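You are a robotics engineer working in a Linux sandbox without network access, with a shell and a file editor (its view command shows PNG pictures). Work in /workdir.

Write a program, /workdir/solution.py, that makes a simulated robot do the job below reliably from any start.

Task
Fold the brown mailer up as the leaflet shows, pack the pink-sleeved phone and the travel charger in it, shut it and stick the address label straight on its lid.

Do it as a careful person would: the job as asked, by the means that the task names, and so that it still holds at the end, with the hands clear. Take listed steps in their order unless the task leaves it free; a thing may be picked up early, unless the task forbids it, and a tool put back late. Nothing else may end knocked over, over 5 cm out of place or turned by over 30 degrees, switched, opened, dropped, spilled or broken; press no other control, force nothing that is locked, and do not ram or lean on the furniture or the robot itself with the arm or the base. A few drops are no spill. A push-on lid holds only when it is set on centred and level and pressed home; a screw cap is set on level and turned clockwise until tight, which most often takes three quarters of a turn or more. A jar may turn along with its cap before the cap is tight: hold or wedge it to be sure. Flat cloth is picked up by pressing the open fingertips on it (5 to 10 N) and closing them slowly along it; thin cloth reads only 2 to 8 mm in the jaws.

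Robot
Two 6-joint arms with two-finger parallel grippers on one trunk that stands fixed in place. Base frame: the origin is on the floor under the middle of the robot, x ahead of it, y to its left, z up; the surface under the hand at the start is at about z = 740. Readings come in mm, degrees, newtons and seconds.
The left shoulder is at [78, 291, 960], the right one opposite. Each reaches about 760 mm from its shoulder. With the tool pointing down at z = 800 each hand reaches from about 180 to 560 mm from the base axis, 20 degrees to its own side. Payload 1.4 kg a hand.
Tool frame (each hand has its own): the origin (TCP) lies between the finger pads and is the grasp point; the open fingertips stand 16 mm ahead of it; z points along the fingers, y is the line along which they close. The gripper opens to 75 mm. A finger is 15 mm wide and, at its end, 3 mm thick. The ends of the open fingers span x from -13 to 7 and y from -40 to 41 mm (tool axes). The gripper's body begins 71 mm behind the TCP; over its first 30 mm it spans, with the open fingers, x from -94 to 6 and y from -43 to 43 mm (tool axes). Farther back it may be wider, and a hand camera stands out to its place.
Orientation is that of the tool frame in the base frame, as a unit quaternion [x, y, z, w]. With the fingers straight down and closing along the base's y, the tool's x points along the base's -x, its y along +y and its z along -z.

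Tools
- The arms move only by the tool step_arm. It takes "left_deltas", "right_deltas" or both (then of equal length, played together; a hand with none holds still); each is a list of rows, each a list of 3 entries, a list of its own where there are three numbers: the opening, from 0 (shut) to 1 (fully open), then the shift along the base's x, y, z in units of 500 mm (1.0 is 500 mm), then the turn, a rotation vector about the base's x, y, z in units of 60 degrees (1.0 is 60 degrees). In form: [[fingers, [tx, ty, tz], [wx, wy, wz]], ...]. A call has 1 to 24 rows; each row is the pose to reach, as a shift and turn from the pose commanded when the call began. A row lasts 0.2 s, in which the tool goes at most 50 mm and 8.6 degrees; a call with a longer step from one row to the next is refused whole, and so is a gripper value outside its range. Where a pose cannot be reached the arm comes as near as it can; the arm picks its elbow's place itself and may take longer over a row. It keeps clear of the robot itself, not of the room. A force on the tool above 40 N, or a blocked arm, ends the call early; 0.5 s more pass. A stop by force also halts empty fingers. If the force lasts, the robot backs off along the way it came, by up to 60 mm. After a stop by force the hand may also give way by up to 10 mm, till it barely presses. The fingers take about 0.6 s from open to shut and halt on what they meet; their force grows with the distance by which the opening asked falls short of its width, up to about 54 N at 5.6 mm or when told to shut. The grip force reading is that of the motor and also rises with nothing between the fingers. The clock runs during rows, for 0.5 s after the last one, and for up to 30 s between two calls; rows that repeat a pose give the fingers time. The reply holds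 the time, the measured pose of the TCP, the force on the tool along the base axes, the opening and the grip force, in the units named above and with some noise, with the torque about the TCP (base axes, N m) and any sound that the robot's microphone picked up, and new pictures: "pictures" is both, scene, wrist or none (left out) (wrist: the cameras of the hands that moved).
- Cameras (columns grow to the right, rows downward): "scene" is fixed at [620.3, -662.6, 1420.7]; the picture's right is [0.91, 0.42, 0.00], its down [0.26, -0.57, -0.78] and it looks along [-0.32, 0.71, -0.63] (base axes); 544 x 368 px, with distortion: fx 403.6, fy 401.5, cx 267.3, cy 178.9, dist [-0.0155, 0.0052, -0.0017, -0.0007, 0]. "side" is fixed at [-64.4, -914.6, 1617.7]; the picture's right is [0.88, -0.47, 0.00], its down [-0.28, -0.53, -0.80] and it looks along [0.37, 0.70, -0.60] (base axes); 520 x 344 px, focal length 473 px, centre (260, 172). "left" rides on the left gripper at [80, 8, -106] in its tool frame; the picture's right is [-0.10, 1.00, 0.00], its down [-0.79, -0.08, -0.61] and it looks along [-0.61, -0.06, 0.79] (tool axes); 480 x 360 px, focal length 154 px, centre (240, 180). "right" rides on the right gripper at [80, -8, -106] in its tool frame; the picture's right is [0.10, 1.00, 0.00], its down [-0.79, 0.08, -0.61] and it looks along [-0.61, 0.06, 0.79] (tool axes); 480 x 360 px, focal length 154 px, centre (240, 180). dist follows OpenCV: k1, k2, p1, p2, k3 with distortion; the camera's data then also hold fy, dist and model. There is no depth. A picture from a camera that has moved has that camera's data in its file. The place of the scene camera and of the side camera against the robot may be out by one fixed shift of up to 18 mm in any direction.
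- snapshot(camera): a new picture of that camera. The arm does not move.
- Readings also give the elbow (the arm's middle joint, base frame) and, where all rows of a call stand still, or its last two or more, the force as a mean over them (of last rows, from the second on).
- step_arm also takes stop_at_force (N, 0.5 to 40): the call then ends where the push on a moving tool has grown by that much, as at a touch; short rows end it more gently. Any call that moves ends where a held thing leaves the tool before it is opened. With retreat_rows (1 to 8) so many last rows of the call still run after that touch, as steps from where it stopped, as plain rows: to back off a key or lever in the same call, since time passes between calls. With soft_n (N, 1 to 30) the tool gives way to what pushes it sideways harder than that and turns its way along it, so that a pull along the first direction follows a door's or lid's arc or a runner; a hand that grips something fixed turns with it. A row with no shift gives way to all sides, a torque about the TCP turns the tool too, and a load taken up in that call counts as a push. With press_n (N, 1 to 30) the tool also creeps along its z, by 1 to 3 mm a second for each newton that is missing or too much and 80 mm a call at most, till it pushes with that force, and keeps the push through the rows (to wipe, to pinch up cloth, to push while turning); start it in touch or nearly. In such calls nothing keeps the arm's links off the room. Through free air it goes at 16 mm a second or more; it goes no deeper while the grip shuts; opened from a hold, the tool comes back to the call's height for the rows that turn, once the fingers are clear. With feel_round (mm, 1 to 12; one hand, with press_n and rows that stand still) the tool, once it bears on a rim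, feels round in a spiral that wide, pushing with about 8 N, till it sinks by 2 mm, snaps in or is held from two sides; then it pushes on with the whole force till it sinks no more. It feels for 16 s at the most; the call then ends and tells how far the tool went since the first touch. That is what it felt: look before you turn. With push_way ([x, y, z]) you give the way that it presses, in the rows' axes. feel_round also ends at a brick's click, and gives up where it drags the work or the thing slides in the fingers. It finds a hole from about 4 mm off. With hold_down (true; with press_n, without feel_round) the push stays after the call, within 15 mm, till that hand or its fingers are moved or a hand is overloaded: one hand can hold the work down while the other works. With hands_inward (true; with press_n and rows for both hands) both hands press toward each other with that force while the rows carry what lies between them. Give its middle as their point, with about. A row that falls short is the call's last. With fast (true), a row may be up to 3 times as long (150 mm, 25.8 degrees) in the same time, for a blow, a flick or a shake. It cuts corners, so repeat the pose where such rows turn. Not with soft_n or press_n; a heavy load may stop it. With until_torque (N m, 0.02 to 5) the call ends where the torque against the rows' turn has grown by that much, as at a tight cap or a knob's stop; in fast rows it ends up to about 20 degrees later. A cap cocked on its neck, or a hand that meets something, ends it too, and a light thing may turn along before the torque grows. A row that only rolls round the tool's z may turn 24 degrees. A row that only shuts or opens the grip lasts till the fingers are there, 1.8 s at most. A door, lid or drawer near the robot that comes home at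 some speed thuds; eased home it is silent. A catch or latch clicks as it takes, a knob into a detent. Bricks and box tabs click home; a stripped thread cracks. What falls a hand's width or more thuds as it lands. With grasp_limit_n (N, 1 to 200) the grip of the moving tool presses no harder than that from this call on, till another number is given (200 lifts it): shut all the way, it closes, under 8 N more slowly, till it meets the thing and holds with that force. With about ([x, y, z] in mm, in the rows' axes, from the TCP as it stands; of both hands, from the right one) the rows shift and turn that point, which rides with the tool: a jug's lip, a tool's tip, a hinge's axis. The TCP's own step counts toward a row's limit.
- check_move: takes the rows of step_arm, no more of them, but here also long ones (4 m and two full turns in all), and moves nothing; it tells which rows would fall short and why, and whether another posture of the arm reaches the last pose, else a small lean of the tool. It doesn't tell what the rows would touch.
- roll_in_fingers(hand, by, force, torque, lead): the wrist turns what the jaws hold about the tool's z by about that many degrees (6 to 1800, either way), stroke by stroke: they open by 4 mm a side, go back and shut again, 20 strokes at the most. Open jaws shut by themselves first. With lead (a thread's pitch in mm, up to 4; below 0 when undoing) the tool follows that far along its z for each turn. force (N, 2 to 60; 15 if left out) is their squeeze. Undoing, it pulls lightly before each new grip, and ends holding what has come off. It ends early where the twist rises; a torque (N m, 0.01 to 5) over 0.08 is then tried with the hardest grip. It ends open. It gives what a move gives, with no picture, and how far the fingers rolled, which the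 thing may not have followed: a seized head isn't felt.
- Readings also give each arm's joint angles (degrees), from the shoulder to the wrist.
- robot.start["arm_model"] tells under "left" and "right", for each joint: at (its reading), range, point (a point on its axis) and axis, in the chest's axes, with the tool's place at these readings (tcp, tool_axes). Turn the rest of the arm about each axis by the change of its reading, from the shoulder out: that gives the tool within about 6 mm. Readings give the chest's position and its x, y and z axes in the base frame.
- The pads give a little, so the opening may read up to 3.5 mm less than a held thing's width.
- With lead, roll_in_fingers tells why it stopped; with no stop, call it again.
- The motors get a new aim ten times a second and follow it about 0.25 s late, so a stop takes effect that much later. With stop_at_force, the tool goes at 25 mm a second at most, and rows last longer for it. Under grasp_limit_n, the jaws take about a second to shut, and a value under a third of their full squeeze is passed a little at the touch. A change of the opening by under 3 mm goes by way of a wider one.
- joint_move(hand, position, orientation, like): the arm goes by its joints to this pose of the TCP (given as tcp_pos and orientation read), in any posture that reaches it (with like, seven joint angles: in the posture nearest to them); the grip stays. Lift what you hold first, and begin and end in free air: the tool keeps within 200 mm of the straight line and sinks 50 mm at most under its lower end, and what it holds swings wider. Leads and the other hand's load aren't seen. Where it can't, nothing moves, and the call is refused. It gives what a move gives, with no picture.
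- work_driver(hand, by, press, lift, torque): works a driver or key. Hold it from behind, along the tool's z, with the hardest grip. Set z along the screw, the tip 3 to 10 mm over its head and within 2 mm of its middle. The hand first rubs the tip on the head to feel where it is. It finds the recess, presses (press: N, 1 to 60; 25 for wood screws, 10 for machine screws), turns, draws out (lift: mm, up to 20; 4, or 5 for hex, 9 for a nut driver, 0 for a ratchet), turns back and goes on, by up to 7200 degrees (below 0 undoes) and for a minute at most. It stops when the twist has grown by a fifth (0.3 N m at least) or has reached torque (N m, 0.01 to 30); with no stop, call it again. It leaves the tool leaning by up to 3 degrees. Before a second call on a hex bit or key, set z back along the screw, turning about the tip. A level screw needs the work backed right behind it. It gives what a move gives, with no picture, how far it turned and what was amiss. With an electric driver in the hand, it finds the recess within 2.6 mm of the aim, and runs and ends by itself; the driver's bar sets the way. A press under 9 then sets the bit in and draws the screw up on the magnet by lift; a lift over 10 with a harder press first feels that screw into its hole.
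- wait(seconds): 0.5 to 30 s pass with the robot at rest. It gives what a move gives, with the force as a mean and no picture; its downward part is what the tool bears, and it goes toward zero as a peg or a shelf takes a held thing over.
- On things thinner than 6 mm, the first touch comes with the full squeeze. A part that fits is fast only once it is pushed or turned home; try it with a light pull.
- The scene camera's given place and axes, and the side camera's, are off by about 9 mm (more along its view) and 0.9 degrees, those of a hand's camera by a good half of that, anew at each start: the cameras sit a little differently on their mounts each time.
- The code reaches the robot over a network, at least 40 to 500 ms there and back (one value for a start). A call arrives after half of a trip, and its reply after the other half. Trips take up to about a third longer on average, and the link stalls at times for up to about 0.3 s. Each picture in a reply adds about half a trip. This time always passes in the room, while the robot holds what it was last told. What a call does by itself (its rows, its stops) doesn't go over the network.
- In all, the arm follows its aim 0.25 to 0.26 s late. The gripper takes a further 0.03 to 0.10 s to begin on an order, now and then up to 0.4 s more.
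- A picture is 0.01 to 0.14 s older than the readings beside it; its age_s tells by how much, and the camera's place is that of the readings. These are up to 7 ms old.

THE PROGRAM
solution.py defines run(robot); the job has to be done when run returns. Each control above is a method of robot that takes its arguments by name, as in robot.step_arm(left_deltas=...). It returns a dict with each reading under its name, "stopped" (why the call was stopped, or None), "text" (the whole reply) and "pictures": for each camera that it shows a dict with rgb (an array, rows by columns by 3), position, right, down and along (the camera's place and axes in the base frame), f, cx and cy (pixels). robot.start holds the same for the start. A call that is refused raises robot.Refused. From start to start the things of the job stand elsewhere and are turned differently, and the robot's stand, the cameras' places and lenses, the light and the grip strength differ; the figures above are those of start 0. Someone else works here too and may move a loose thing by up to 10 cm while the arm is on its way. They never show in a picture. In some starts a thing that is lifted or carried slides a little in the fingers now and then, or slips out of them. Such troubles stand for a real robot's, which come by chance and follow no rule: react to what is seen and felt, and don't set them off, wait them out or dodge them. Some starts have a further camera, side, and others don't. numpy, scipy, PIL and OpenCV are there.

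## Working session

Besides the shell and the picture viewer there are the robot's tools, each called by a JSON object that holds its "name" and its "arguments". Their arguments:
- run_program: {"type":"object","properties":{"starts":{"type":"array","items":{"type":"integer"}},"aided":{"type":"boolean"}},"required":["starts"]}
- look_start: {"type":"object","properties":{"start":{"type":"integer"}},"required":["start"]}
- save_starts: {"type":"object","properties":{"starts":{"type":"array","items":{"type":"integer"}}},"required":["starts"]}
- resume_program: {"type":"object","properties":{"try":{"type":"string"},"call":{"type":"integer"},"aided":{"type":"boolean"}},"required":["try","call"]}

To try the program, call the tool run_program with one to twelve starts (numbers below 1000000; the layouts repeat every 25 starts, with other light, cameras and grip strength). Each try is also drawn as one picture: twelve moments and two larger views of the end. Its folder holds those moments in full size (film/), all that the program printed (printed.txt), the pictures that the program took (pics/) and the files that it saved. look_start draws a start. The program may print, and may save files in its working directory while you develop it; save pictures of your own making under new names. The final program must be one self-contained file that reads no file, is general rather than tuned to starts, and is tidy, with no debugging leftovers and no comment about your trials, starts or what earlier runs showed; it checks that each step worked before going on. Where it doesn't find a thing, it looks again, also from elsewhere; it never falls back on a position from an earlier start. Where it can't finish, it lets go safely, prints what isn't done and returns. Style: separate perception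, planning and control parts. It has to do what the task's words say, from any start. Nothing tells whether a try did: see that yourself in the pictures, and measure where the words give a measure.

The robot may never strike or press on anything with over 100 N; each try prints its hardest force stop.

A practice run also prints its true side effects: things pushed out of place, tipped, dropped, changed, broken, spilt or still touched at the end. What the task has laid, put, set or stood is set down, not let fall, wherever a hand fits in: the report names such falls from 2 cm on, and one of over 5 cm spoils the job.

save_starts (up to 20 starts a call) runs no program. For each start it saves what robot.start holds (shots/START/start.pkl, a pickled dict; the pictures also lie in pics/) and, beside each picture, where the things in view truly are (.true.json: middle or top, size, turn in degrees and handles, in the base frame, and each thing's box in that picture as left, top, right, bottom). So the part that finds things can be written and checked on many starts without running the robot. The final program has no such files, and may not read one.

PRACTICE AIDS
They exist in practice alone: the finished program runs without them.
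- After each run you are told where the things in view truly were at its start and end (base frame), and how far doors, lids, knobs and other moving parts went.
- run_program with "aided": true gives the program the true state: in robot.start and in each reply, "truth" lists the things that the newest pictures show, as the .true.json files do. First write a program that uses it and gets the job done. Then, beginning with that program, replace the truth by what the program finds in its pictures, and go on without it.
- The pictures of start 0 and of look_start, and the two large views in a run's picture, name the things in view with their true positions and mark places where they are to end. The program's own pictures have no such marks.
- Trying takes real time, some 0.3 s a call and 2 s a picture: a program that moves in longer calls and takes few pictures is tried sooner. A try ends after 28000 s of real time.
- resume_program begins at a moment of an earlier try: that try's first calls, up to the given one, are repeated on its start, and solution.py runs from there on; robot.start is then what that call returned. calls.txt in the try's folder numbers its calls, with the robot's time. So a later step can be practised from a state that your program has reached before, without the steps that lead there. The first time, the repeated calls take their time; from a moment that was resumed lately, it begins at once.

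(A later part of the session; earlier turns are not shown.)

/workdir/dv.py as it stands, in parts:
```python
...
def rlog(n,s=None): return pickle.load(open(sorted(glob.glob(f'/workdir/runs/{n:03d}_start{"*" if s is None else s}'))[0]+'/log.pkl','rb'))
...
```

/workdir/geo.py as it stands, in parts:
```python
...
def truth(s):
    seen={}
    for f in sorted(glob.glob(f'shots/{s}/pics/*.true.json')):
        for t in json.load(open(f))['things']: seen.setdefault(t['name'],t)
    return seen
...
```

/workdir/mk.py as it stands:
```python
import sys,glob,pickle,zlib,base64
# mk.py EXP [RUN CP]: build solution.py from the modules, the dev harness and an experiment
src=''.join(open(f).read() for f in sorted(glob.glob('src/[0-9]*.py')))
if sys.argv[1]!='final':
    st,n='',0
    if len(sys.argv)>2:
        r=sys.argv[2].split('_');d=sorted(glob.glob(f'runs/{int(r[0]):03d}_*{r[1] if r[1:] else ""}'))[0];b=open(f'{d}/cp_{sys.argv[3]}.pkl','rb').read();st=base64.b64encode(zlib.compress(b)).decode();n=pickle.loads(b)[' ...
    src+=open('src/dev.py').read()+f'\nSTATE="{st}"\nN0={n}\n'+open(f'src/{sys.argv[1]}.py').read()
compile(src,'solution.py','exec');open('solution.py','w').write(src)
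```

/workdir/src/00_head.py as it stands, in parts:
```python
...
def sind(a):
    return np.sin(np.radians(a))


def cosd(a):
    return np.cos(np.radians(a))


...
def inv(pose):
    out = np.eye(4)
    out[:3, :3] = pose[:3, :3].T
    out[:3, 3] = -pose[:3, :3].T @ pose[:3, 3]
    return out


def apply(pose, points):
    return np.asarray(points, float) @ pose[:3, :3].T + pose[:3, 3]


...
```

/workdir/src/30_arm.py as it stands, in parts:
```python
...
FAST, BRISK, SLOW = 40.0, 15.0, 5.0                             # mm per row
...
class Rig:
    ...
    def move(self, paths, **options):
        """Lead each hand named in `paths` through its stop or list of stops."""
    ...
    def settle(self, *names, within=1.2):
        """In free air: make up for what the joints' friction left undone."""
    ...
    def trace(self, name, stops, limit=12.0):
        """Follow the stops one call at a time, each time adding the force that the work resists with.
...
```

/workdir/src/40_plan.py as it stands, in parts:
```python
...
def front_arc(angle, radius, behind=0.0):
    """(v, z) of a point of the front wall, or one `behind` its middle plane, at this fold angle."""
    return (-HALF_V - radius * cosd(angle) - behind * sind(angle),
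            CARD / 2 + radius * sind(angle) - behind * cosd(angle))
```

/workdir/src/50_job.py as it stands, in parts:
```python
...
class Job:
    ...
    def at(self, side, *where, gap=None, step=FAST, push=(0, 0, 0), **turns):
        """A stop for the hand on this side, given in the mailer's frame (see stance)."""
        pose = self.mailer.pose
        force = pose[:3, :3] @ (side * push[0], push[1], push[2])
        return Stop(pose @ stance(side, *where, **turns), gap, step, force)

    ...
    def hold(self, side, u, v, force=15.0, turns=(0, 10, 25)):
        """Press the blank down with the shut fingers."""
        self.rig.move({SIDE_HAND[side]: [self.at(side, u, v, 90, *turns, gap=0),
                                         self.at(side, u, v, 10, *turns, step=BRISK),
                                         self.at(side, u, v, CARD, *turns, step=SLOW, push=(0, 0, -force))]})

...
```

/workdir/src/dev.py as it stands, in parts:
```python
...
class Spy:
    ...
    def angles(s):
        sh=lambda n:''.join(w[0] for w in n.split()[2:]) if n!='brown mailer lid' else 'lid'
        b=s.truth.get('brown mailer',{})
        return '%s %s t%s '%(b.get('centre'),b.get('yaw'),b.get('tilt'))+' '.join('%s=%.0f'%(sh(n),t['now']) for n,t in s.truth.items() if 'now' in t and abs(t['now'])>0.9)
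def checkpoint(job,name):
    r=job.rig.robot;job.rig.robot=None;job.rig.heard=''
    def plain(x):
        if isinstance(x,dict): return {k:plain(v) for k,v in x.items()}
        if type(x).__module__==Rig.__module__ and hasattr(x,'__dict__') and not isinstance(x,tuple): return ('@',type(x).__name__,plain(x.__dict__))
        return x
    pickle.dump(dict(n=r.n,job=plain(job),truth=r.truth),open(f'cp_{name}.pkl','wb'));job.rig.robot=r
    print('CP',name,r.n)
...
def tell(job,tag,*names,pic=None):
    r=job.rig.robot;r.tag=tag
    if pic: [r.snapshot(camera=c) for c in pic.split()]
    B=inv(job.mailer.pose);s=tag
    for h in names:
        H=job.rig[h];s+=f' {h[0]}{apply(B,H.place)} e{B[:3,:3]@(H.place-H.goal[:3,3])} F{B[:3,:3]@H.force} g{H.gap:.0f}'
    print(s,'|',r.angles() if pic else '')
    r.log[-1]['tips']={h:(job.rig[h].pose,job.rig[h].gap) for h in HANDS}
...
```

```bash
cd /workdir; cat > src/x5.py <<'E'
def experiment(job,r):
    G=job.rig;h='right'
    job.hold(-1,60,30,25)
    B=inv(job.mailer.pose)
    for lean,F,fz in [(0,5,1),(10,5,1),(20,5,2),(10,8,2),(25,8,3)]:
        gap=40
        def A(v,z,**k): return job.at(1,70,v,z,90,0,-lean,finger=-gap/2,gap=gap,**k)
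        lo=lambda:apply(B@G[h].pose,(0,gap/2,0))[1:]
        try:
            G.move({h:[A(-120,30),A(-120,6,step=SLOW)]});G.settle(h)
            G.move({h:A(-120,0,step=2)});s=f'{lean,F,fz}: {lo()}'
            G.move({h:[A(-113,0,step=2.5,push=(0,3,-1)),A(-113,0,step=4,push=(0,F,-1))]});s+=f' in{lo()} {(B[:3,:3]@G[h].force)[1:]}'
            for z in (2,5,8):
                G.move({h:A(-112.5,z,step=2.5,push=(0,F,fz))});s+=f' up{lo()} {(B[:3,:3]@G[h].force)[1:]}'
            r.snapshot(camera=h);print(s,r.angles())
            G.move({h:[A(-124,12,step=SLOW),A(-124,30)]})
            if r.truth['brown mailer front wall']['now']>2:
                G.move({h:[A(-105,30),A(-105,3,step=SLOW,push=(0,0,-5)),A(-105,30,step=SLOW)]})
        except Trouble as e: print(e)
E
python3 mk.py x5 14 cal
```

```text
resume 014_start2 33
```

{"name": "resume_program", "arguments": {"try": "014_start2", "call": 33, "aided": true}}

```text
start 2: the program ran to its end; ended at 161 s after 56 calls; force stops 0; side effects: post box is still touched; picture: runs/019_start2/film.png
truly, at the start (base frame, mm): brown mailer middle [395.0, -31.0, 741.0], turned -90.0 degrees; pink-sleeved phone middle [289.0, 353.0, 748.0], turned 93.0 degrees; brown mailer inside top [399.0, -31.0, 743.0], turned -90.0 degrees; travel charger middle [466.0, 368.0, 749.0], turned -29.0 degrees; address label middle [326.0, -352.0, 815.0], turned -87.0 degrees; brown mailer front wall middle [310.0, -31.0, 741.0], turned to 0.0 degrees (shut 90.0, open 0.0); brown mailer right front ear middle [311.0, -151.0, 741.0], turned to -0.0 degrees (shut 90.0, open 0.0); brown mailer right outer wall middle [396.0, -159.0, 741.0], turned to -0.0 degrees (shut 90.0, open 0.0); brown mailer right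 wall top middle [396.0, -191.0, 741.0], turned to 0.0 degrees (shut 90.0, open 0.0); brown mailer left front ear middle [311.0, 88.0, 741.0], turned to -0.0 degrees (shut 90.0, open 0.0); brown mailer right inner wall middle [396.0, -223.0, 741.0], turned to 0.0 degrees (shut 90.0, open 0.0); brown mailer back wall middle [481.0, -31.0, 741.0], turned to -0.0 degrees (shut 90.0, open 0.0); brown mailer left inner wall middle [395.0, 161.0, 741.0], turned to 0.0 degrees (shut 90.0, open 0.0); brown mailer right back ear middle [480.0, -151.0, 741.0], turned to 0.0 degrees (shut 90.0, open 0.0); brown mailer left wall top middle [395.0, 129.0, 741.0], turned to 0.0 degrees (shut 90.0, open 0.0); brown mailer left outer wall middle [395.0, 96.0, 741.0], turned to -0.0 degrees (shut 90.0, open 0.0)
truly, at the end (base frame, mm): brown mailer middle [398.0, -32.0, 741.0], turned -88.0 degrees; pink-sleeved phone middle [289.0, 353.0, 748.0], turned 93.0 degrees; brown mailer inside top [402.0, -32.0, 743.0], turned -88.0 degrees; travel charger middle [466.0, 368.0, 749.0], turned -29.0 degrees; address label middle [326.0, -352.0, 815.0], turned -87.0 degrees; brown mailer left outer wall middle [394.0, 95.0, 742.0], turned to 0.0 degrees (shut 90.0, open 0.0); brown mailer left back ear middle [479.0, 90.0, 742.0], turned to 0.0 degrees (shut 90.0, open 0.0); brown mailer front wall middle [313.0, -35.0, 742.0], turned to 0.8 degrees (shut 90.0, open 0.0); brown mailer right front ear middle [318.0, -155.0, 742.0], turned to -0.0 degrees (shut 90.0, open 0.0); brown mailer back wall middle [484.0, -30.0, 741.0], turned to 0.0 degrees (shut 90.0, open 0.0); brown mailer left wall top middle [393.0, 127.0, 742.0], turned to -0.0 degrees (shut 90.0, open 0.0); brown mailer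 left front ear middle [310.0, 85.0, 742.0], turned to 0.0 degrees (shut 90.0, open 0.0); brown mailer left inner wall middle [392.0, 159.0, 742.0], turned to -0.0 degrees (shut 90.0, open 0.0); brown mailer right outer wall middle [403.0, -160.0, 742.0], turned to 0.0 degrees (shut 90.0, open 0.0); brown mailer left lid wing middle [565.0, 81.0, 742.0], turned to 0.0 degrees (shut 90.0, open 0.0); brown mailer lid middle [568.0, -27.0, 742.0], turned to -0.0 degrees (shut 90.0, open 0.0)
truly, parts that move: brown mailer front wall turns from 90 (shut) to 0 (open) degrees: 0 at the start, 0 to 7.4 on the way, 0.8 at the end; brown mailer right front ear turns from 90 (shut) to 0 (open) degrees: -0 at the start, -0 to -0 on the way, -0 at the end; brown mailer right outer wall turns from 90 (shut) to 0 (open) degrees: -0 at the start, -0 to -0 on the way, 0 at the end; brown mailer right wall top turns from 90 (shut) to 0 (open) degrees: 0 at the start, 0 to 0 on the way, -0 at the end; brown mailer left front ear turns from 90 (shut) to 0 (open) degrees: -0 at the start, -0 to -0 on the way, 0 at the end; brown mailer right inner wall turns from 90 (shut) to 0 (open) degrees: 0 at the start, 0 to 0 on the way, -0 at the end; brown mailer back wall turns from 90 (shut) to 0 (open) degrees: -0 at the start, -0 to -0 on the way, 0 at the end; brown mailer left inner wall turns from 90 (shut) to 0 (open) degrees: 0 at the start, 0 to 0 on the way, -0 at the end
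(0, 5, 1): [-122.7    2.7] in[-115.5    3.2] [ 5.5 -3.7] up[-73.4  10.1] [ 0.6 -1.8] up[-71.5  13.2] [ 0.2 -1.1] up[-71.8  16.3] [ 0.2 -1.3] [395.0, -31.0, 741.0] -90.0 t0 
(10, 5, 1): [-120.4    0.2] in[-114.5    0.3] [ 5.7 -2.4] up[-114.6    2.5] [5.8 0.2] up[-114.3    5.2] [5.5 0.8] up[-79.1  20.9] [ 1.1 -0.4] [396.0, -31.0, 741.0] -90.0 t0 
(20, 5, 2): [-121.9    0.9] in[-113.6    0.6] [ 6.2 -3.2] up[-114.1    3.1] [6.3 0.6] up[-85.9  18.7] [ 2.3 -0.5] up[-79.5  24.7] [ 0.8 -0.4] [396.0, -31.0, 741.0] -89.0 t0 
(10, 8, 2): [-123.4   -0. ] in[-114.8    0.2] [ 7.9 -1.1] up[-111.6    2.7] [7.4 2.3] up[-111.6    4.4] [7.1 3.1] up[-111.3    7.4] [6.9 3.4] [398.0, -32.0, 741.0] -88.0 t0 fw=7
(25, 8, 3): [-121.     1.1] in[-110.2    0.7] [ 7.7 -0.7] up[-63.8  33.8] [ 2.1 -1.9] up[-63.1  34.1] [ 0.5 -0.4] up[-62.8  37.8] [ 0.4 -0.5] [398.0, -32.0, 741.0] -88.0 t0 
calls 89 real 95
```

```bash
cd /workdir
cat > src/x4.py <<'E'
def experiment(job,r):
    G=job.rig;h='right'
    job.hold(-1,10,35,25,(0,0,35))
    def A(v,z,lean=10,gap=40,**k): return job.at(1,50,v,z,90,0,-lean,finger=-gap/2,gap=gap,**k)
    def P(a,rad,tan): return (0,rad*cosd(a)+tan*sind(a),-rad*sind(a)+tan*cosd(a))
    G.move({h:[A(-120,60),A(-120,6,step=BRISK)]});G.settle(h)
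    G.move({h:[A(-120,0,step=2),A(-113,0,step=2.5,push=(0,3,-1)),A(-113,0,step=6,push=(0,11,-1))]});tell(job,'in',h)
    G.move({h:[A(*front_arc(a,57,1),step=3,push=P(a,rad,t)) for a,rad,t in((2,11,1),(8,11,3),(16,10,3.3),(30,7,3.3),(45,4,3.3))]});tell(job,'a45',h,pic=h)
    for a,rad in ((55,52),(65,46),(75,44),(85,44),(100,44),(115,44),(130,44),(145,44),(155,44),(165,44),(168,44)):
        G.trace(h,[A(*front_arc(a,rad,3),lean=15,step=SLOW)]);a in(55,75,100,130,155,168) and tell(job,f'a{a}',h,pic=h)
    G.move({h:[A(*front_arc(a,44,6),step=10) for a in (150,130,110,90,75)]+[A(-80,90,step=BRISK)]});tell(job,'rest',h,pic=h)
    checkpoint(job,'front')
    for a in (70,50,30,10):
        B=lambda v,z,**k: job.at(1,75,v,z,90,10,0,gap=0,**k)
        G.move({h:[B(-30,90),B(-30,45)]})
        G.trace(h,[B(*front_arc(b,45,-5),step=SLOW) for b in list(range(80,a,-15))+[a,a]]);tell(job,f'rev{a}',h,pic=h)
        G.move({h:[B(*front_arc(b,45,-8),step=10) for b in range(a,120,20)]+[B(-30,90)]});tell(job,'rest',pic=h)
E
python3 mk.py x4 14 cal
```

```text
resume 014_start2 33
```

{"name": "resume_program", "arguments": {"try": "014_start2", "call": 33, "aided": true}}

```text
start 2: the program ran to its end; ended at 168 s after 65 calls; force stops 0; side effects: post box is still touched; picture: runs/020_start2/film.png
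truly, at the start (base frame, mm): brown mailer middle [395.0, -31.0, 741.0], turned -90.0 degrees; pink-sleeved phone middle [289.0, 353.0, 748.0], turned 93.0 degrees; brown mailer inside top [399.0, -31.0, 743.0], turned -90.0 degrees; travel charger middle [466.0, 368.0, 749.0], turned -29.0 degrees; address label middle [326.0, -352.0, 815.0], turned -87.0 degrees; brown mailer front wall middle [310.0, -31.0, 741.0], turned to 0.0 degrees (shut 90.0, open 0.0); brown mailer right front ear middle [311.0, -151.0, 741.0], turned to -0.0 degrees (shut 90.0, open 0.0); brown mailer right outer wall middle [396.0, -159.0, 741.0], turned to -0.0 degrees (shut 90.0, open 0.0); brown mailer right wall top middle [396.0, -191.0, 741.0], turned to 0.0 degrees (shut 90.0, open 0.0); brown mailer left front ear middle [311.0, 88.0, 741.0], turned to -0.0 degrees (shut 90.0, open 0.0); brown mailer right inner wall middle [396.0, -223.0, 741.0], turned to 0.0 degrees (shut 90.0, open 0.0); brown mailer back wall middle [481.0, -31.0, 741.0], turned to -0.0 degrees (shut 90.0, open 0.0); brown mailer left inner wall middle [395.0, 161.0, 741.0], turned to 0.0 degrees (shut 90.0, open 0.0); brown mailer right back ear middle [480.0, -151.0, 741.0], turned to 0.0 degrees (shut 90.0, open 0.0); brown mailer left wall top middle [395.0, 129.0, 741.0], turned to 0.0 degrees (shut 90.0, open 0.0); brown mailer left outer wall middle [395.0, 96.0, 741.0], turned to -0.0 degrees (shut 90.0, open 0.0)
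truly, at the end (base frame, mm): brown mailer middle [396.0, -31.0, 741.0], turned -90.0 degrees; pink-sleeved phone middle [289.0, 353.0, 748.0], turned 93.0 degrees; brown mailer inside top [400.0, -31.0, 743.0], turned -90.0 degrees; travel charger middle [466.0, 368.0, 749.0], turned -29.0 degrees; address label middle [326.0, -352.0, 815.0], turned -87.0 degrees; brown mailer back wall middle [482.0, -31.0, 741.0], turned to 0.0 degrees (shut 90.0, open 0.0); brown mailer left back ear middle [479.0, 89.0, 742.0], turned to 0.0 degrees (shut 90.0, open 0.0); brown mailer left outer wall middle [395.0, 96.0, 742.0], turned to 0.0 degrees (shut 90.0, open 0.0); brown mailer front wall middle [311.0, -32.0, 742.0], turned to -0.0 degrees (shut 90.0, open 0.0); brown mailer right outer wall middle [397.0, -159.0, 742.0], turned to 0.0 degrees (shut 90.0, open 0.0); brown mailer right front ear middle [313.0, -152.0, 742.0], turned to -0.0 degrees (shut 90.0, open 0.0); brown mailer lid middle [565.0, -30.0, 742.0], turned to -0.0 degrees (shut 90.0, open 0.0); brown mailer right wall top middle [397.0, -191.0, 742.0], turned to -0.0 degrees (shut 90.0, open 0.0); brown mailer left wall top middle [395.0, 128.0, 742.0], turned to -0.0 degrees (shut 90.0, open 0.0); brown mailer right back ear middle [481.0, -151.0, 742.0], turned to 0.0 degrees (shut 90.0, open 0.0); brown mailer left front ear middle [311.0, 88.0, 742.0], turned to 0.0 degrees (shut 90.0, open 0.0)
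truly, parts that move: brown mailer front wall turns from 90 (shut) to 0 (open) degrees: 0 at the start, 0 to 0 on the way, -0 at the end; brown mailer right front ear turns from 90 (shut) to 0 (open) degrees: -0 at the start, -0 to -0 on the way, -0 at the end; brown mailer right outer wall turns from 90 (shut) to 0 (open) degrees: -0 at the start, -0 to -0 on the way, 0 at the end; brown mailer right wall top turns from 90 (shut) to 0 (open) degrees: 0 at the start, 0 to 0 on the way, -0 at the end; brown mailer left front ear turns from 90 (shut) to 0 (open) degrees: -0 at the start, -0 to -0 on the way, 0 at the end; brown mailer right inner wall turns from 90 (shut) to 0 (open) degrees: 0 at the start, 0 to 0 on the way, -0 at the end; brown mailer back wall turns from 90 (shut) to 0 (open) degrees: -0 at the start, -0 to -0 on the way, 0 at the end; brown mailer left inner wall turns from 90 (shut) to 0 (open) degrees: 0 at the start, 0 to 0 on the way, 0 at the end
in r[ 50.4 -97.1   3.2] e[ 0.4 -3.8 -0.3] F[-0. 12. -2.] g41 | 
a45 r[ 38.2 -43.6  56.6] e[-11.8  34.2  12. ] F[ 0.   0.3 -0.6] g40 | [396.0, -31.0, 741.0] -90.0 t0 
a55 r[ 51.4 -68.8  47.3] e[ 1.4  0.7 -0.3] F[ 0.1 -0.6  0.3] g40 | [396.0, -31.0, 741.0] -90.0 t0 
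a75 r[ 49.4 -52.6  48.8] e[-0.6 -1.1  0.4] F[0.1 0.2 0.2] g40 | [396.0, -31.0, 741.0] -90.0 t0 
a100 r[ 49.5 -33.1  51.5] e[-0.5 -0.6  1. ] F[ 0.5  0.5 -0.9] g40 | [396.0, -31.0, 741.0] -90.0 t0 
a130 r[48.  -9.5 40.7] e[-2.   1.7 -1.7] F[ 0.1 -0.   0.2] g40 | [396.0, -31.0, 741.0] -90.0 t0 
a155 r[51.7  1.  28.3] e[ 1.7 -0.4  0.3] F[0.  0.1 0.3] g40 | [396.0, -31.0, 741.0] -90.0 t0 
a168 r[47.9  8.3 22.7] e[-2.1  3.   3.9] F[ 0.   0.5 -1.2] g40 | [396.0, -31.0, 741.0] -90.0 t0 
rest r[ 49.8 -59.7  95.4] e[-0.2  0.6  2. ] F[-0.   0.3 -1.4] g40 | [396.0, -31.0, 741.0] -90.0 t0 
CP front 62
rev70 r[ 75.8 -69.   45.8] e[ 0.8 -1.8  0.3] F[-0.   0.  -0.5] g0 | [396.0, -31.0, 741.0] -90.0 t0 
rest | [396.0, -31.0, 741.0] -90.0 t0 
rev50 r[ 75.4 -81.9  39.9] e[ 0.4 -0.3  0.7] F[ 0.2  0.1 -0.3] g0 | [396.0, -31.0, 741.0] -90.0 t0 
rest | [396.0, -31.0, 741.0] -90.0 t0 
rev30 r[ 76.6 -95.9  26.8] e[ 1.6 -3.  -1.5] F[ 0.  -0.4  0.9] g0 | [396.0, -31.0, 741.0] -90.0 t0 
rest | [396.0, -31.0, 741.0] -90.0 t0 
rev10 r[ 74.9 -99.4  12.4] e[-0.1  0.6 -1.8] F[-0.2 -0.1  1.7] g0 | [396.0, -31.0, 741.0] -90.0 t0 
rest | [396.0, -31.0, 741.0] -90.0 t0 
calls 98 real 113
```

```bash
cd /workdir; python3 - <<'E'
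from dv import *
for l in rlog(19)[-16:]:
    t=l['o'].get('truth');print(l['n'],l['f'],None if t is None else (len(t),[x['now'] for x in t if x['name'].endswith('front wall')]),l['o'].get('right_force'))
E
cat runs/019*/calls.txt | tail -3 | cut -c1-300; ls runs/019*
```

```text
74 step_arm (16, [2.7]) [-9.0, -1.8, -0.5]
75 step_arm (16, [4.5]) [-7.5, -0.6, -1.9]
76 step_arm (16, [7.4]) [-6.4, -0.3, -2.6]
77 snapshot (16, [7.4]) None
78 step_arm (16, [0.1]) [0.8, 0.9, 0.3]
79 step_arm (16, [0.1]) [-0.8, 0.2, 0.4]
80 step_arm (16, [0.1]) [1.8, 1.1, -0.7]
81 step_arm (16, [0.1]) [0.0, 0.9, -0.7]
82 step_arm (16, [0.1]) [-0.3, -0.2, -0.4]
83 step_arm (16, [0.1]) [-1.6, 0.3, 4.1]
84 step_arm (16, [0.1]) [-7.6, 0.8, 0.6]
85 step_arm (16, [0.8]) [0.2, 0.5, 0.0]
86 step_arm (16, [0.8]) [0.3, 1.1, -1.3]
87 step_arm (16, [0.8]) [0.5, 0.0, -0.4]
88 snapshot (16, [0.8]) None
89 step_arm (16, [0.8]) [0.1, -0.3, -1.1]
87 156.8 s step_arm
88 157.2 s snapshot
89 160.5 s step_arm
calls.txt
film
film.png
log.pkl
pics
printed.txt
solution.py
```

```bash
cd /workdir && ls src runs && wc -l src/*
```

```text
runs:
003_start0
004_start0
005_start2
006_start2
007_start2
008_start2
009_start2
010_start2
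011_start17
011_start2
011_start5
012_start17
013_start17
014_start2
015_start2
016_start2
017_start2
018_start2
019_start2
020_start2

src:
00_head.py
10_model.py
20_see.py
30_arm.py
40_plan.py
50_job.py
ctl0.py
dev.py
e1.py
e2.py
e3.py
e4.py
e5.py
e6.py
x1.py
x2.py
x3.py
x4.py
x5.py
   90 src/00_head.py
   90 src/10_model.py
  213 src/20_see.py
  273 src/30_arm.py
   29 src/40_plan.py
   68 src/50_job.py
   68 src/ctl0.py
   52 src/dev.py
   13 src/e1.py
   17 src/e2.py
   16 src/e3.py
   17 src/e4.py
   25 src/e5.py
   21 src/e6.py
   16 src/x1.py
   15 src/x2.py
   12 src/x3.py
   17 src/x4.py
   19 src/x5.py
 1071 total
```

```bash
cd /workdir && cat src/00_head.py src/10_model.py src/20_see.py
```

```text
"""Fold a roll-end mailer, pack a phone and a charger in it, shut it and label it.

Parts: geometry, the mailer's model, perception, arm control, planning, the job's steps.
Units are mm and degrees. Poses are 4x4 matrices. The mailer's own frame has its origin on the
table under the middle of the base, u toward its right side wall, v toward the lid, z up.
"""
from collections import namedtuple

import cv2
import numpy as np
from scipy.optimize import least_squares
from scipy.spatial.transform import Rotation

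# ============================================================================ geometry

TABLE_Z = 740.0
HANDS = ("left", "right")
SIDE_HAND = {-1: "left", 1: "right"}


def sind(a):
    return np.sin(np.radians(a))


def cosd(a):
    return np.cos(np.radians(a))


def wrap(angle, period=360.0):
    return (angle + period / 2) % period - period / 2


def unit(v):
    v = np.asarray(v, float)
    return v / np.maximum(np.linalg.norm(v, axis=-1, keepdims=True), 1e-12)


def turn(vector):
    """Pose that turns by a rotation vector."""
    pose = np.eye(4)
    pose[:3, :3] = cv2.Rodrigues(np.radians(np.asarray(vector, float)))[0]
    return pose


def turn_of(pose):
    return np.degrees(cv2.Rodrigues(np.ascontiguousarray(pose[:3, :3]))[0][:, 0])


def rx(a):
    return turn((a, 0, 0))


def ry(a):
    return turn((0, a, 0))


def rz(a):
    return turn((0, 0, a))


def shift(x, y, z):
    pose = np.eye(4)
    pose[:3, 3] = x, y, z
    return pose


def inv(pose):
    out = np.eye(4)
    out[:3, :3] = pose[:3, :3].T
    out[:3, 3] = -pose[:3, :3].T @ pose[:3, 3]
    return out


def apply(pose, points):
    return np.asarray(points, float) @ pose[:3, :3].T + pose[:3, 3]


def on_table(x, y, yaw):
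    return shift(x, y, TABLE_Z) @ rz(yaw)


def yaw_of(pose):
    return np.degrees(np.arctan2(pose[1, 0], pose[0, 0]))


def nudge(error, about):
    """Pose change made of a shift error[:3] and a turn error[3:] about a point."""
    return shift(*(about + error[:3])) @ turn(error[3:]) @ shift(*-about)


# ============================================================================ the mailer's model

CARD = 3.0
HALF_U, HALF_V = 98.2, 56.5
WALL, WALL_TOP, INNER = 58.1, 6.8, 56.5
EAR_U, WING_U = 94.8, 87.0
LID, TUCK = 109.6, 53.0


class Panel:
    """One panel. In its frame x runs along its crease, y away from it, z out of its inner face."""

    def __init__(self, parent, origin, direction, outline, holes=()):
        self.parent = parent
        self.mount = shift(*origin, 0) @ rz(direction)
        outline = np.array(outline, float)
        if cv2.contourArea(outline.astype(np.float32), True) < 0:
            outline = outline[::-1]
        self.outline = np.c_[outline, np.zeros(len(outline))]
        self.holes = [np.c_[h, np.zeros(len(h))] for h in holes]
        points, normals = [], []
        for ring in [self.outline] + self.holes:
            for a, b in zip(ring, np.roll(ring, -1, axis=0)):
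                count = int(np.linalg.norm(b - a) / 5)
                for k in range(count):
                    points.append(a + (b - a) * (k + 1) / (count + 1))
                    normals.append(unit((b[1] - a[1], a[0] - b[0], 0)))
        self.points, self.normals = np.array(points), np.array(normals)


def mirrored(half):
    return list(half) + [(-x, y) for x, y in half[::-1]]


def build_panels():
    ear = [(3, 0), (4, 49), (7, 52), (39, 52), (54, 28), (56, 0)]
    wing = [(3.5, 0), (8, 12), (17, 24), (31, 36), (50, 48), (86, 48), (103.5, 0)]
    inner = [(55, 0), (51, INNER), (41, INNER), (39, INNER + 2.5), (21, INNER + 2.5), (19, INNER)]
    notch = [(11, WALL), (9.5, WALL - 5.5), (5.5, WALL - 9.5), (0.1, WALL - 11)]
    tuck = [(82, 0), (82, 33), (79.3, 43), (72, 50.3), (62, TUCK)]
    slots = [[(u - 2.3, v - 12), (u - 2.3, v + 12), (u + 2.3, v + 12), (u + 2.3, v - 12)]
             for u in (-91.4, 91.4) for v in (-30, 30)]
    panels = {
        "base": Panel(None, (0, 0), 0, mirrored([(HALF_U, -HALF_V), (HALF_U, HALF_V)]), slots),
        "front": Panel("base", (0, -HALF_V), 180, mirrored([(EAR_U, 0), (EAR_U, WALL)] + notch)),
        "back": Panel("base", (0, HALF_V), 0, mirrored([(EAR_U, 0), (EAR_U, WALL)])),
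        "lid": Panel("back", (0, WALL), 0, mirrored([(WING_U, 0), (WING_U, LID)])),
        "tuck": Panel("lid", (0, LID), 0, mirrored(tuck)),
    }
    for side in (-1, 1):
        def flap(parent, along, reach, outline):
            return Panel(parent, (along * reach, 0), -90 * along, [(-along * x, y) for x, y in outline])
        panels["front_ear", side] = flap("front", -side, EAR_U, ear)
        panels["back_ear", side] = flap("back", side, EAR_U, ear)
        panels["wing", side] = flap("lid", side, WING_U, wing)
        panels["outer", side] = Panel("base", (side * HALF_U, 0), -90 * side, mirrored([(58, 0), (58, WALL)]))
        panels["top", side] = Panel(("outer", side), (0, WALL), 0, mirrored([(55, 0), (55, WALL_TOP)]))
        panels["inner", side] = Panel(("top", side), (0, WALL_TOP), 0, mirrored(inner))
    return panels


PANELS = build_panels()


class Mailer:
    """Where the mailer lies (x, y, yaw) and how far each crease is folded."""

    def __init__(self, place, folds=None):
        self.place = np.array(place, float)
        self.folds = {name: 0.0 for name in PANELS if name != "base"}
        self.folds.update(folds or {})

    def copy(self):
        return Mailer(self.place, self.folds)

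    @property
    def pose(self):
        return on_table(*self.place)

    def frames(self, base=None):
        """Pose of each panel, with the mailer's own frame at `base`."""
        frames = {"base": (self.pose if base is None else base) @ shift(0, 0, CARD / 2)}
        for name, angle in self.folds.items():
            frames[name] = frames[PANELS[name].parent] @ PANELS[name].mount @ rx(angle)
        return frames

    def outlines(self):
        return [apply(frame, PANELS[name].outline) for name, frame in self.frames().items()]


# ============================================================================ perception

MAT_TINT = np.array([-0.52, -0.16])     # log(R/G), log(B/G) once grey is neutral
CARD_TINT = np.array([0.17, -0.26])
SEEN_FINGERTIPS = np.array([[6.9, -39.2, 16.0], [6.9, 39.2, 16.0]])    # open gripper, tool frame


class View:
    """One picture with its camera's pose, and how much each pixel looks like card or mat."""

    def __init__(self, name, picture):
        self.name = name
        self.rgb = np.ascontiguousarray(picture["rgb"])
        self.height, self.width = self.rgb.shape[:2]
        self.focal = np.array([picture["f"], picture.get("fy", picture["f"])], float)
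        self.centre = np.array([picture["cx"], picture["cy"]], float) - 0.5
        self.dist = np.array(picture.get("dist", np.zeros(5)), float)
        self.pose = shift(*picture["position"])
        axes = np.column_stack([picture["right"], picture["down"], picture["along"]])
        self.pose[:3, :3] = Rotation.from_matrix(axes).as_matrix()
        self.pivot = self.pose[:3, 3].copy()
        self.slack = np.array([12.0] * 3 + [0.9] * 3)
        self._classify()

    def _classify(self):
        smooth = cv2.GaussianBlur(self.rgb.astype(np.float32), (0, 0), 0.7) + 2
        tint = np.log(smooth[..., [0, 2]] / smooth[..., 1:2])
        green = (tint[..., 0] < -0.4) & (np.abs(tint[..., 1] + 0.15) < 0.2) & (smooth[..., 1] > 45)
        seen = green.sum() > 1500
        self.tint = tint - (np.median(tint[green], axis=0) - MAT_TINT if seen else (-0.05, 0.0))
        self.light = smooth[..., 1] / (np.percentile(smooth[..., 1][green], 70) if seen else 125.0)
        self.red = self.rgb[..., 0].astype(np.float32)
        off_card = np.linalg.norm(self.tint - CARD_TINT, axis=-1)
        self.card = np.clip((0.24 - off_card) / 0.12, 0, 1).astype(np.float32)
        self.mat = np.clip((-0.17 - self.tint[..., 0]) / 0.16, 0, 1).astype(np.float32)
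        self.grey = np.linalg.norm(self.tint, axis=-1) < 0.13
        self.backdrop = np.maximum(self.mat, self.grey & (self.light > 0.75)).astype(np.float32)

    def pixels(self, local):
        xy = local[..., :2] / np.maximum(local[..., 2:], 1e-3)
        if self.dist.any():
            k1, k2, p1, p2, k3 = self.dist
            x, y = np.moveaxis(np.clip(xy, -1.5, 1.5), -1, 0)
            r2 = x * x + y * y
            gain = 1 + r2 * (k1 + r2 * (k2 + r2 * k3))
            xy = np.stack([x * gain + 2 * p1 * x * y + p2 * (r2 + 2 * x * x),
                           y * gain + p1 * (r2 + 2 * y * y) + 2 * p2 * x * y], -1)
        return xy * self.focal + self.centre

    def project(self, points, pose=None):
        return self.pixels(apply(inv(self.pose if pose is None else pose), points))

    def sees(self, points, margin=2):
        local = apply(inv(self.pose), points)
        px = self.pixels(local)
        return (local[..., 2] > 10) & (px >= margin).all(-1) & (px < np.array([self.width, self.height]) - margin - 1).all(-1)

    def onto_plane(self, pixels, z):
        """Where the rays through these pixels meet the level plane at height z."""
        matrix = np.array([[self.focal[0], 0, self.centre[0]], [0, self.focal[1], self.centre[1]], [0, 0, 1]])
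        xy = cv2.undistortPoints(np.asarray(pixels, float).reshape(-1, 1, 2), matrix, self.dist)[:, 0]
        rays = np.c_[xy, np.ones(len(xy))] @ self.pose[:3, :3].T
        return self.pose[:3, 3] + rays * ((z - self.pose[2, 3]) / np.minimum(rays[:, 2:], -1e-3))

    def sample(self, image, pixels):
        pixels = np.clip(pixels, -1e4, 1e4).astype(np.float32)
        grid = pixels if pixels.ndim == 3 else pixels[None]
        values = cv2.remap(image.astype(np.float32), grid[..., 0], grid[..., 1], cv2.INTER_LINEAR)
        return values if pixels.ndim == 3 else values[0]

    def fill(self, mask, polygon, value=1):
        """Paint a polygon given in space, cut off at the camera."""
        local = apply(inv(self.pose), polygon)
        kept = []
        for a, b in zip(local, np.roll(local, -1, axis=0)):
            if a[2] > 8:
                kept.append(a)
            if (a[2] > 8) != (b[2] > 8):
                kept.append(a + (b - a) * (8 - a[2]) / (b[2] - a[2]))
        if len(kept) > 2:
            cv2.fillPoly(mask, [np.round(self.pixels(np.array(kept)) * 16).astype(np.int32)], value, shift=4)

    def cover(self, mailer):
        """Mask of the pixels where the model puts card."""
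        mask = np.zeros((self.height, self.width), np.uint8)
        for name, frame in mailer.frames().items():
            self.fill(mask, apply(frame, PANELS[name].outline))
            for hole in PANELS[name].holes:
                self.fill(mask, apply(frame, hole), 0)
        return mask


class Contour:
    """Points of the model's silhouette in one view, matched to the picture's edges."""

    def __init__(self, view, mailer, reach):
        self.view = view
        cover = view.cover(mailer)
        self.parts, pixels, normals = [], [], []
        for name, frame in mailer.frames().items():
            panel = PANELS[name]
            points = apply(frame, panel.points)
            outward = panel.normals @ frame[:3, :3].T
            px = view.project(points)
            tangent = unit(view.project(points + np.cross(frame[:3, 2], outward)) - px)
            normal = tangent[:, ::-1] * (1, -1)
            normal *= np.sign(np.sum(normal * (view.project(points + outward) - px), -1, keepdims=True))
            keep = view.sees(points) & (view.sample(cover, px + 1.8 * normal) < 0.3)
            to_camera = unit(view.pose[:3, 3] - points)
            facing = to_camera @ frame[:3, 2]
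            lit_rim = (np.sum(to_camera * outward, -1) > 0) & (outward[:, 2] > 0.5)
            local = panel.points + np.outer(np.sign(facing) * np.where(lit_rim, -1, 1), (0, 0, CARD / 2))
            self.parts.append((name, local[keep]))
            pixels.append(view.project(apply(frame, local[keep])))
            normals.append(normal[keep])
        self.normals = np.vstack(normals)
        self.edges, self.found = self._search(np.vstack(pixels), reach)

    def _search(self, pixels, reach):
        view, count = self.view, len(pixels)
        if count == 0:
            return pixels, np.zeros(0, bool)
        steps = np.arange(-reach - 4, reach + 5)
        line = pixels[:, None] + steps[None, :, None] * self.normals[:, None]
        card, back = view.sample(view.card, line), view.sample(view.backdrop, line)
        score = (card[:, 1:-7] + card[:, 2:-6]) / 2 * np.maximum(back[:, 6:-2], back[:, 8:])
        steps = steps[4:-4]
        best = np.argmax(score * (1 - 0.4 * np.abs(steps) / reach), axis=1)
        found = score[np.arange(count), best] > 0.55
        fine = steps[best][:, None] + np.arange(-3, 3.01, 0.25)
        red = view.sample(view.red, pixels[:, None] + fine[..., None] * self.normals[:, None])
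        drop = np.abs(red[:, 4:] - red[:, :-4])
        weight = np.maximum(drop - 0.7 * drop.max(1, keepdims=True), 0) + 1e-6
        offset = np.sum(weight * fine[:, 2:-2], 1) / weight.sum(1)
        return pixels + offset[:, None] * self.normals, found

    def points(self, frames):
        return np.vstack([apply(frames[name], local) for name, local in self.parts])

    def gaps(self, frames, pose):
        """Distance in pixels from each matched model point to its edge."""
        return np.sum((self.view.project(self.points(frames), pose) - self.edges) * self.normals, -1)[self.found]


class Fit:
    """Adjusts the mailer's place, its folds and the cameras' poses till the model lies on the pictures.

    place_slack, fold_slack and each view's slack are the expected errors of the starting values.
    """

    def __init__(self, views, mailer, place_slack=(5, 5, 2), fold_slack=None, reaches=(20, 12, 7, 4, 3)):
        self.views, self.start = views, mailer
        self.names = list(fold_slack or {})
        self.poses = [view.pose for view in views]
        self.slack = np.concatenate([place_slack, [fold_slack[n] for n in self.names]] + [v.slack for v in views])
        self.slack = np.maximum(self.slack, 1e-3)
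        state = np.zeros(len(self.slack))
        for reach in reaches:
            self._adopt(state)
            self.contours = [Contour(view, self.mailer, reach) for view in views]
            state = self._improve(state, max(0.6, reach / 5))
        self._adopt(state)
        gaps = self._gaps(state)
        self.inliers = int(np.sum(np.abs(gaps) < 1.5))
        self.share = self.inliers / max(len(gaps), 1)
        self.fold_doubt = dict(zip(self.names, self.doubt[3:]))

    def _unpack(self, state):
        mailer = self.start.copy()
        mailer.place += state[:3]
        for name, change in zip(self.names, state[3:]):
            mailer.folds[name] += change
        errors = state[3 + len(self.names):].reshape(-1, 6)
        return mailer, [nudge(e, v.pivot) @ pose for e, v, pose in zip(errors, self.views, self.poses)]

    def _adopt(self, state):
        self.mailer, poses = self._unpack(state)
        for view, pose in zip(self.views, poses):
            view.pose = pose

    def _gaps(self, state):
        mailer, poses = self._unpack(state)
        frames = mailer.frames()
        return np.concatenate([c.gaps(frames, pose) for c, pose in zip(self.contours, poses)])

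    def _improve(self, state, scale):
        gaps = self._gaps(state)
        slope = np.column_stack([(self._gaps(state + step) - gaps) / 0.05 for step in 0.05 * np.eye(len(state))])
        change = np.zeros(len(state))
        for width in scale * np.array([4, 3, 2, 1.5, 1, 1]):
            weight = 1 / (1 + ((gaps + slope @ change) / width) ** 2) ** 2 / (2.5 * scale) ** 2
            hessian = slope.T @ (slope * weight[:, None]) + np.diag(self.slack ** -2)
            change = -np.linalg.solve(hessian, slope.T @ (weight * gaps) + state / self.slack ** 2)
        self.covariance = np.linalg.inv(hessian)
        self.doubt = np.sqrt(np.diag(self.covariance))
        return state + change




def find_fingertips(views):
    """Pixels of both open fingertips: the dark spikes that stay put while the scene behind changes."""
    top, left, zoom = 120, 170, 6
    grey = np.median([view.rgb[top:top + 80, left:left + 140].mean(-1) for view in views], axis=0)
    large = cv2.resize(grey.astype(np.float32), None, fx=zoom, fy=zoom, interpolation=cv2.INTER_CUBIC)
    dark = large < (np.percentile(grey[55:], 8) + np.median(grey[:25])) / 2
    labels = cv2.connectedComponents(dark.astype(np.uint8))[1]
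    tips = []
    for half in np.split(labels[-1], 2):
        rows, columns = np.nonzero(labels == np.bincount(half[half > 0], minlength=1).argmax())
        end = rows < rows.min() + 1.5 * zoom
        tips.append(((columns[end].mean() + 0.5) / zoom - 0.5 + left, rows.min() / zoom - 0.5 + top))
    return np.array(tips)
```

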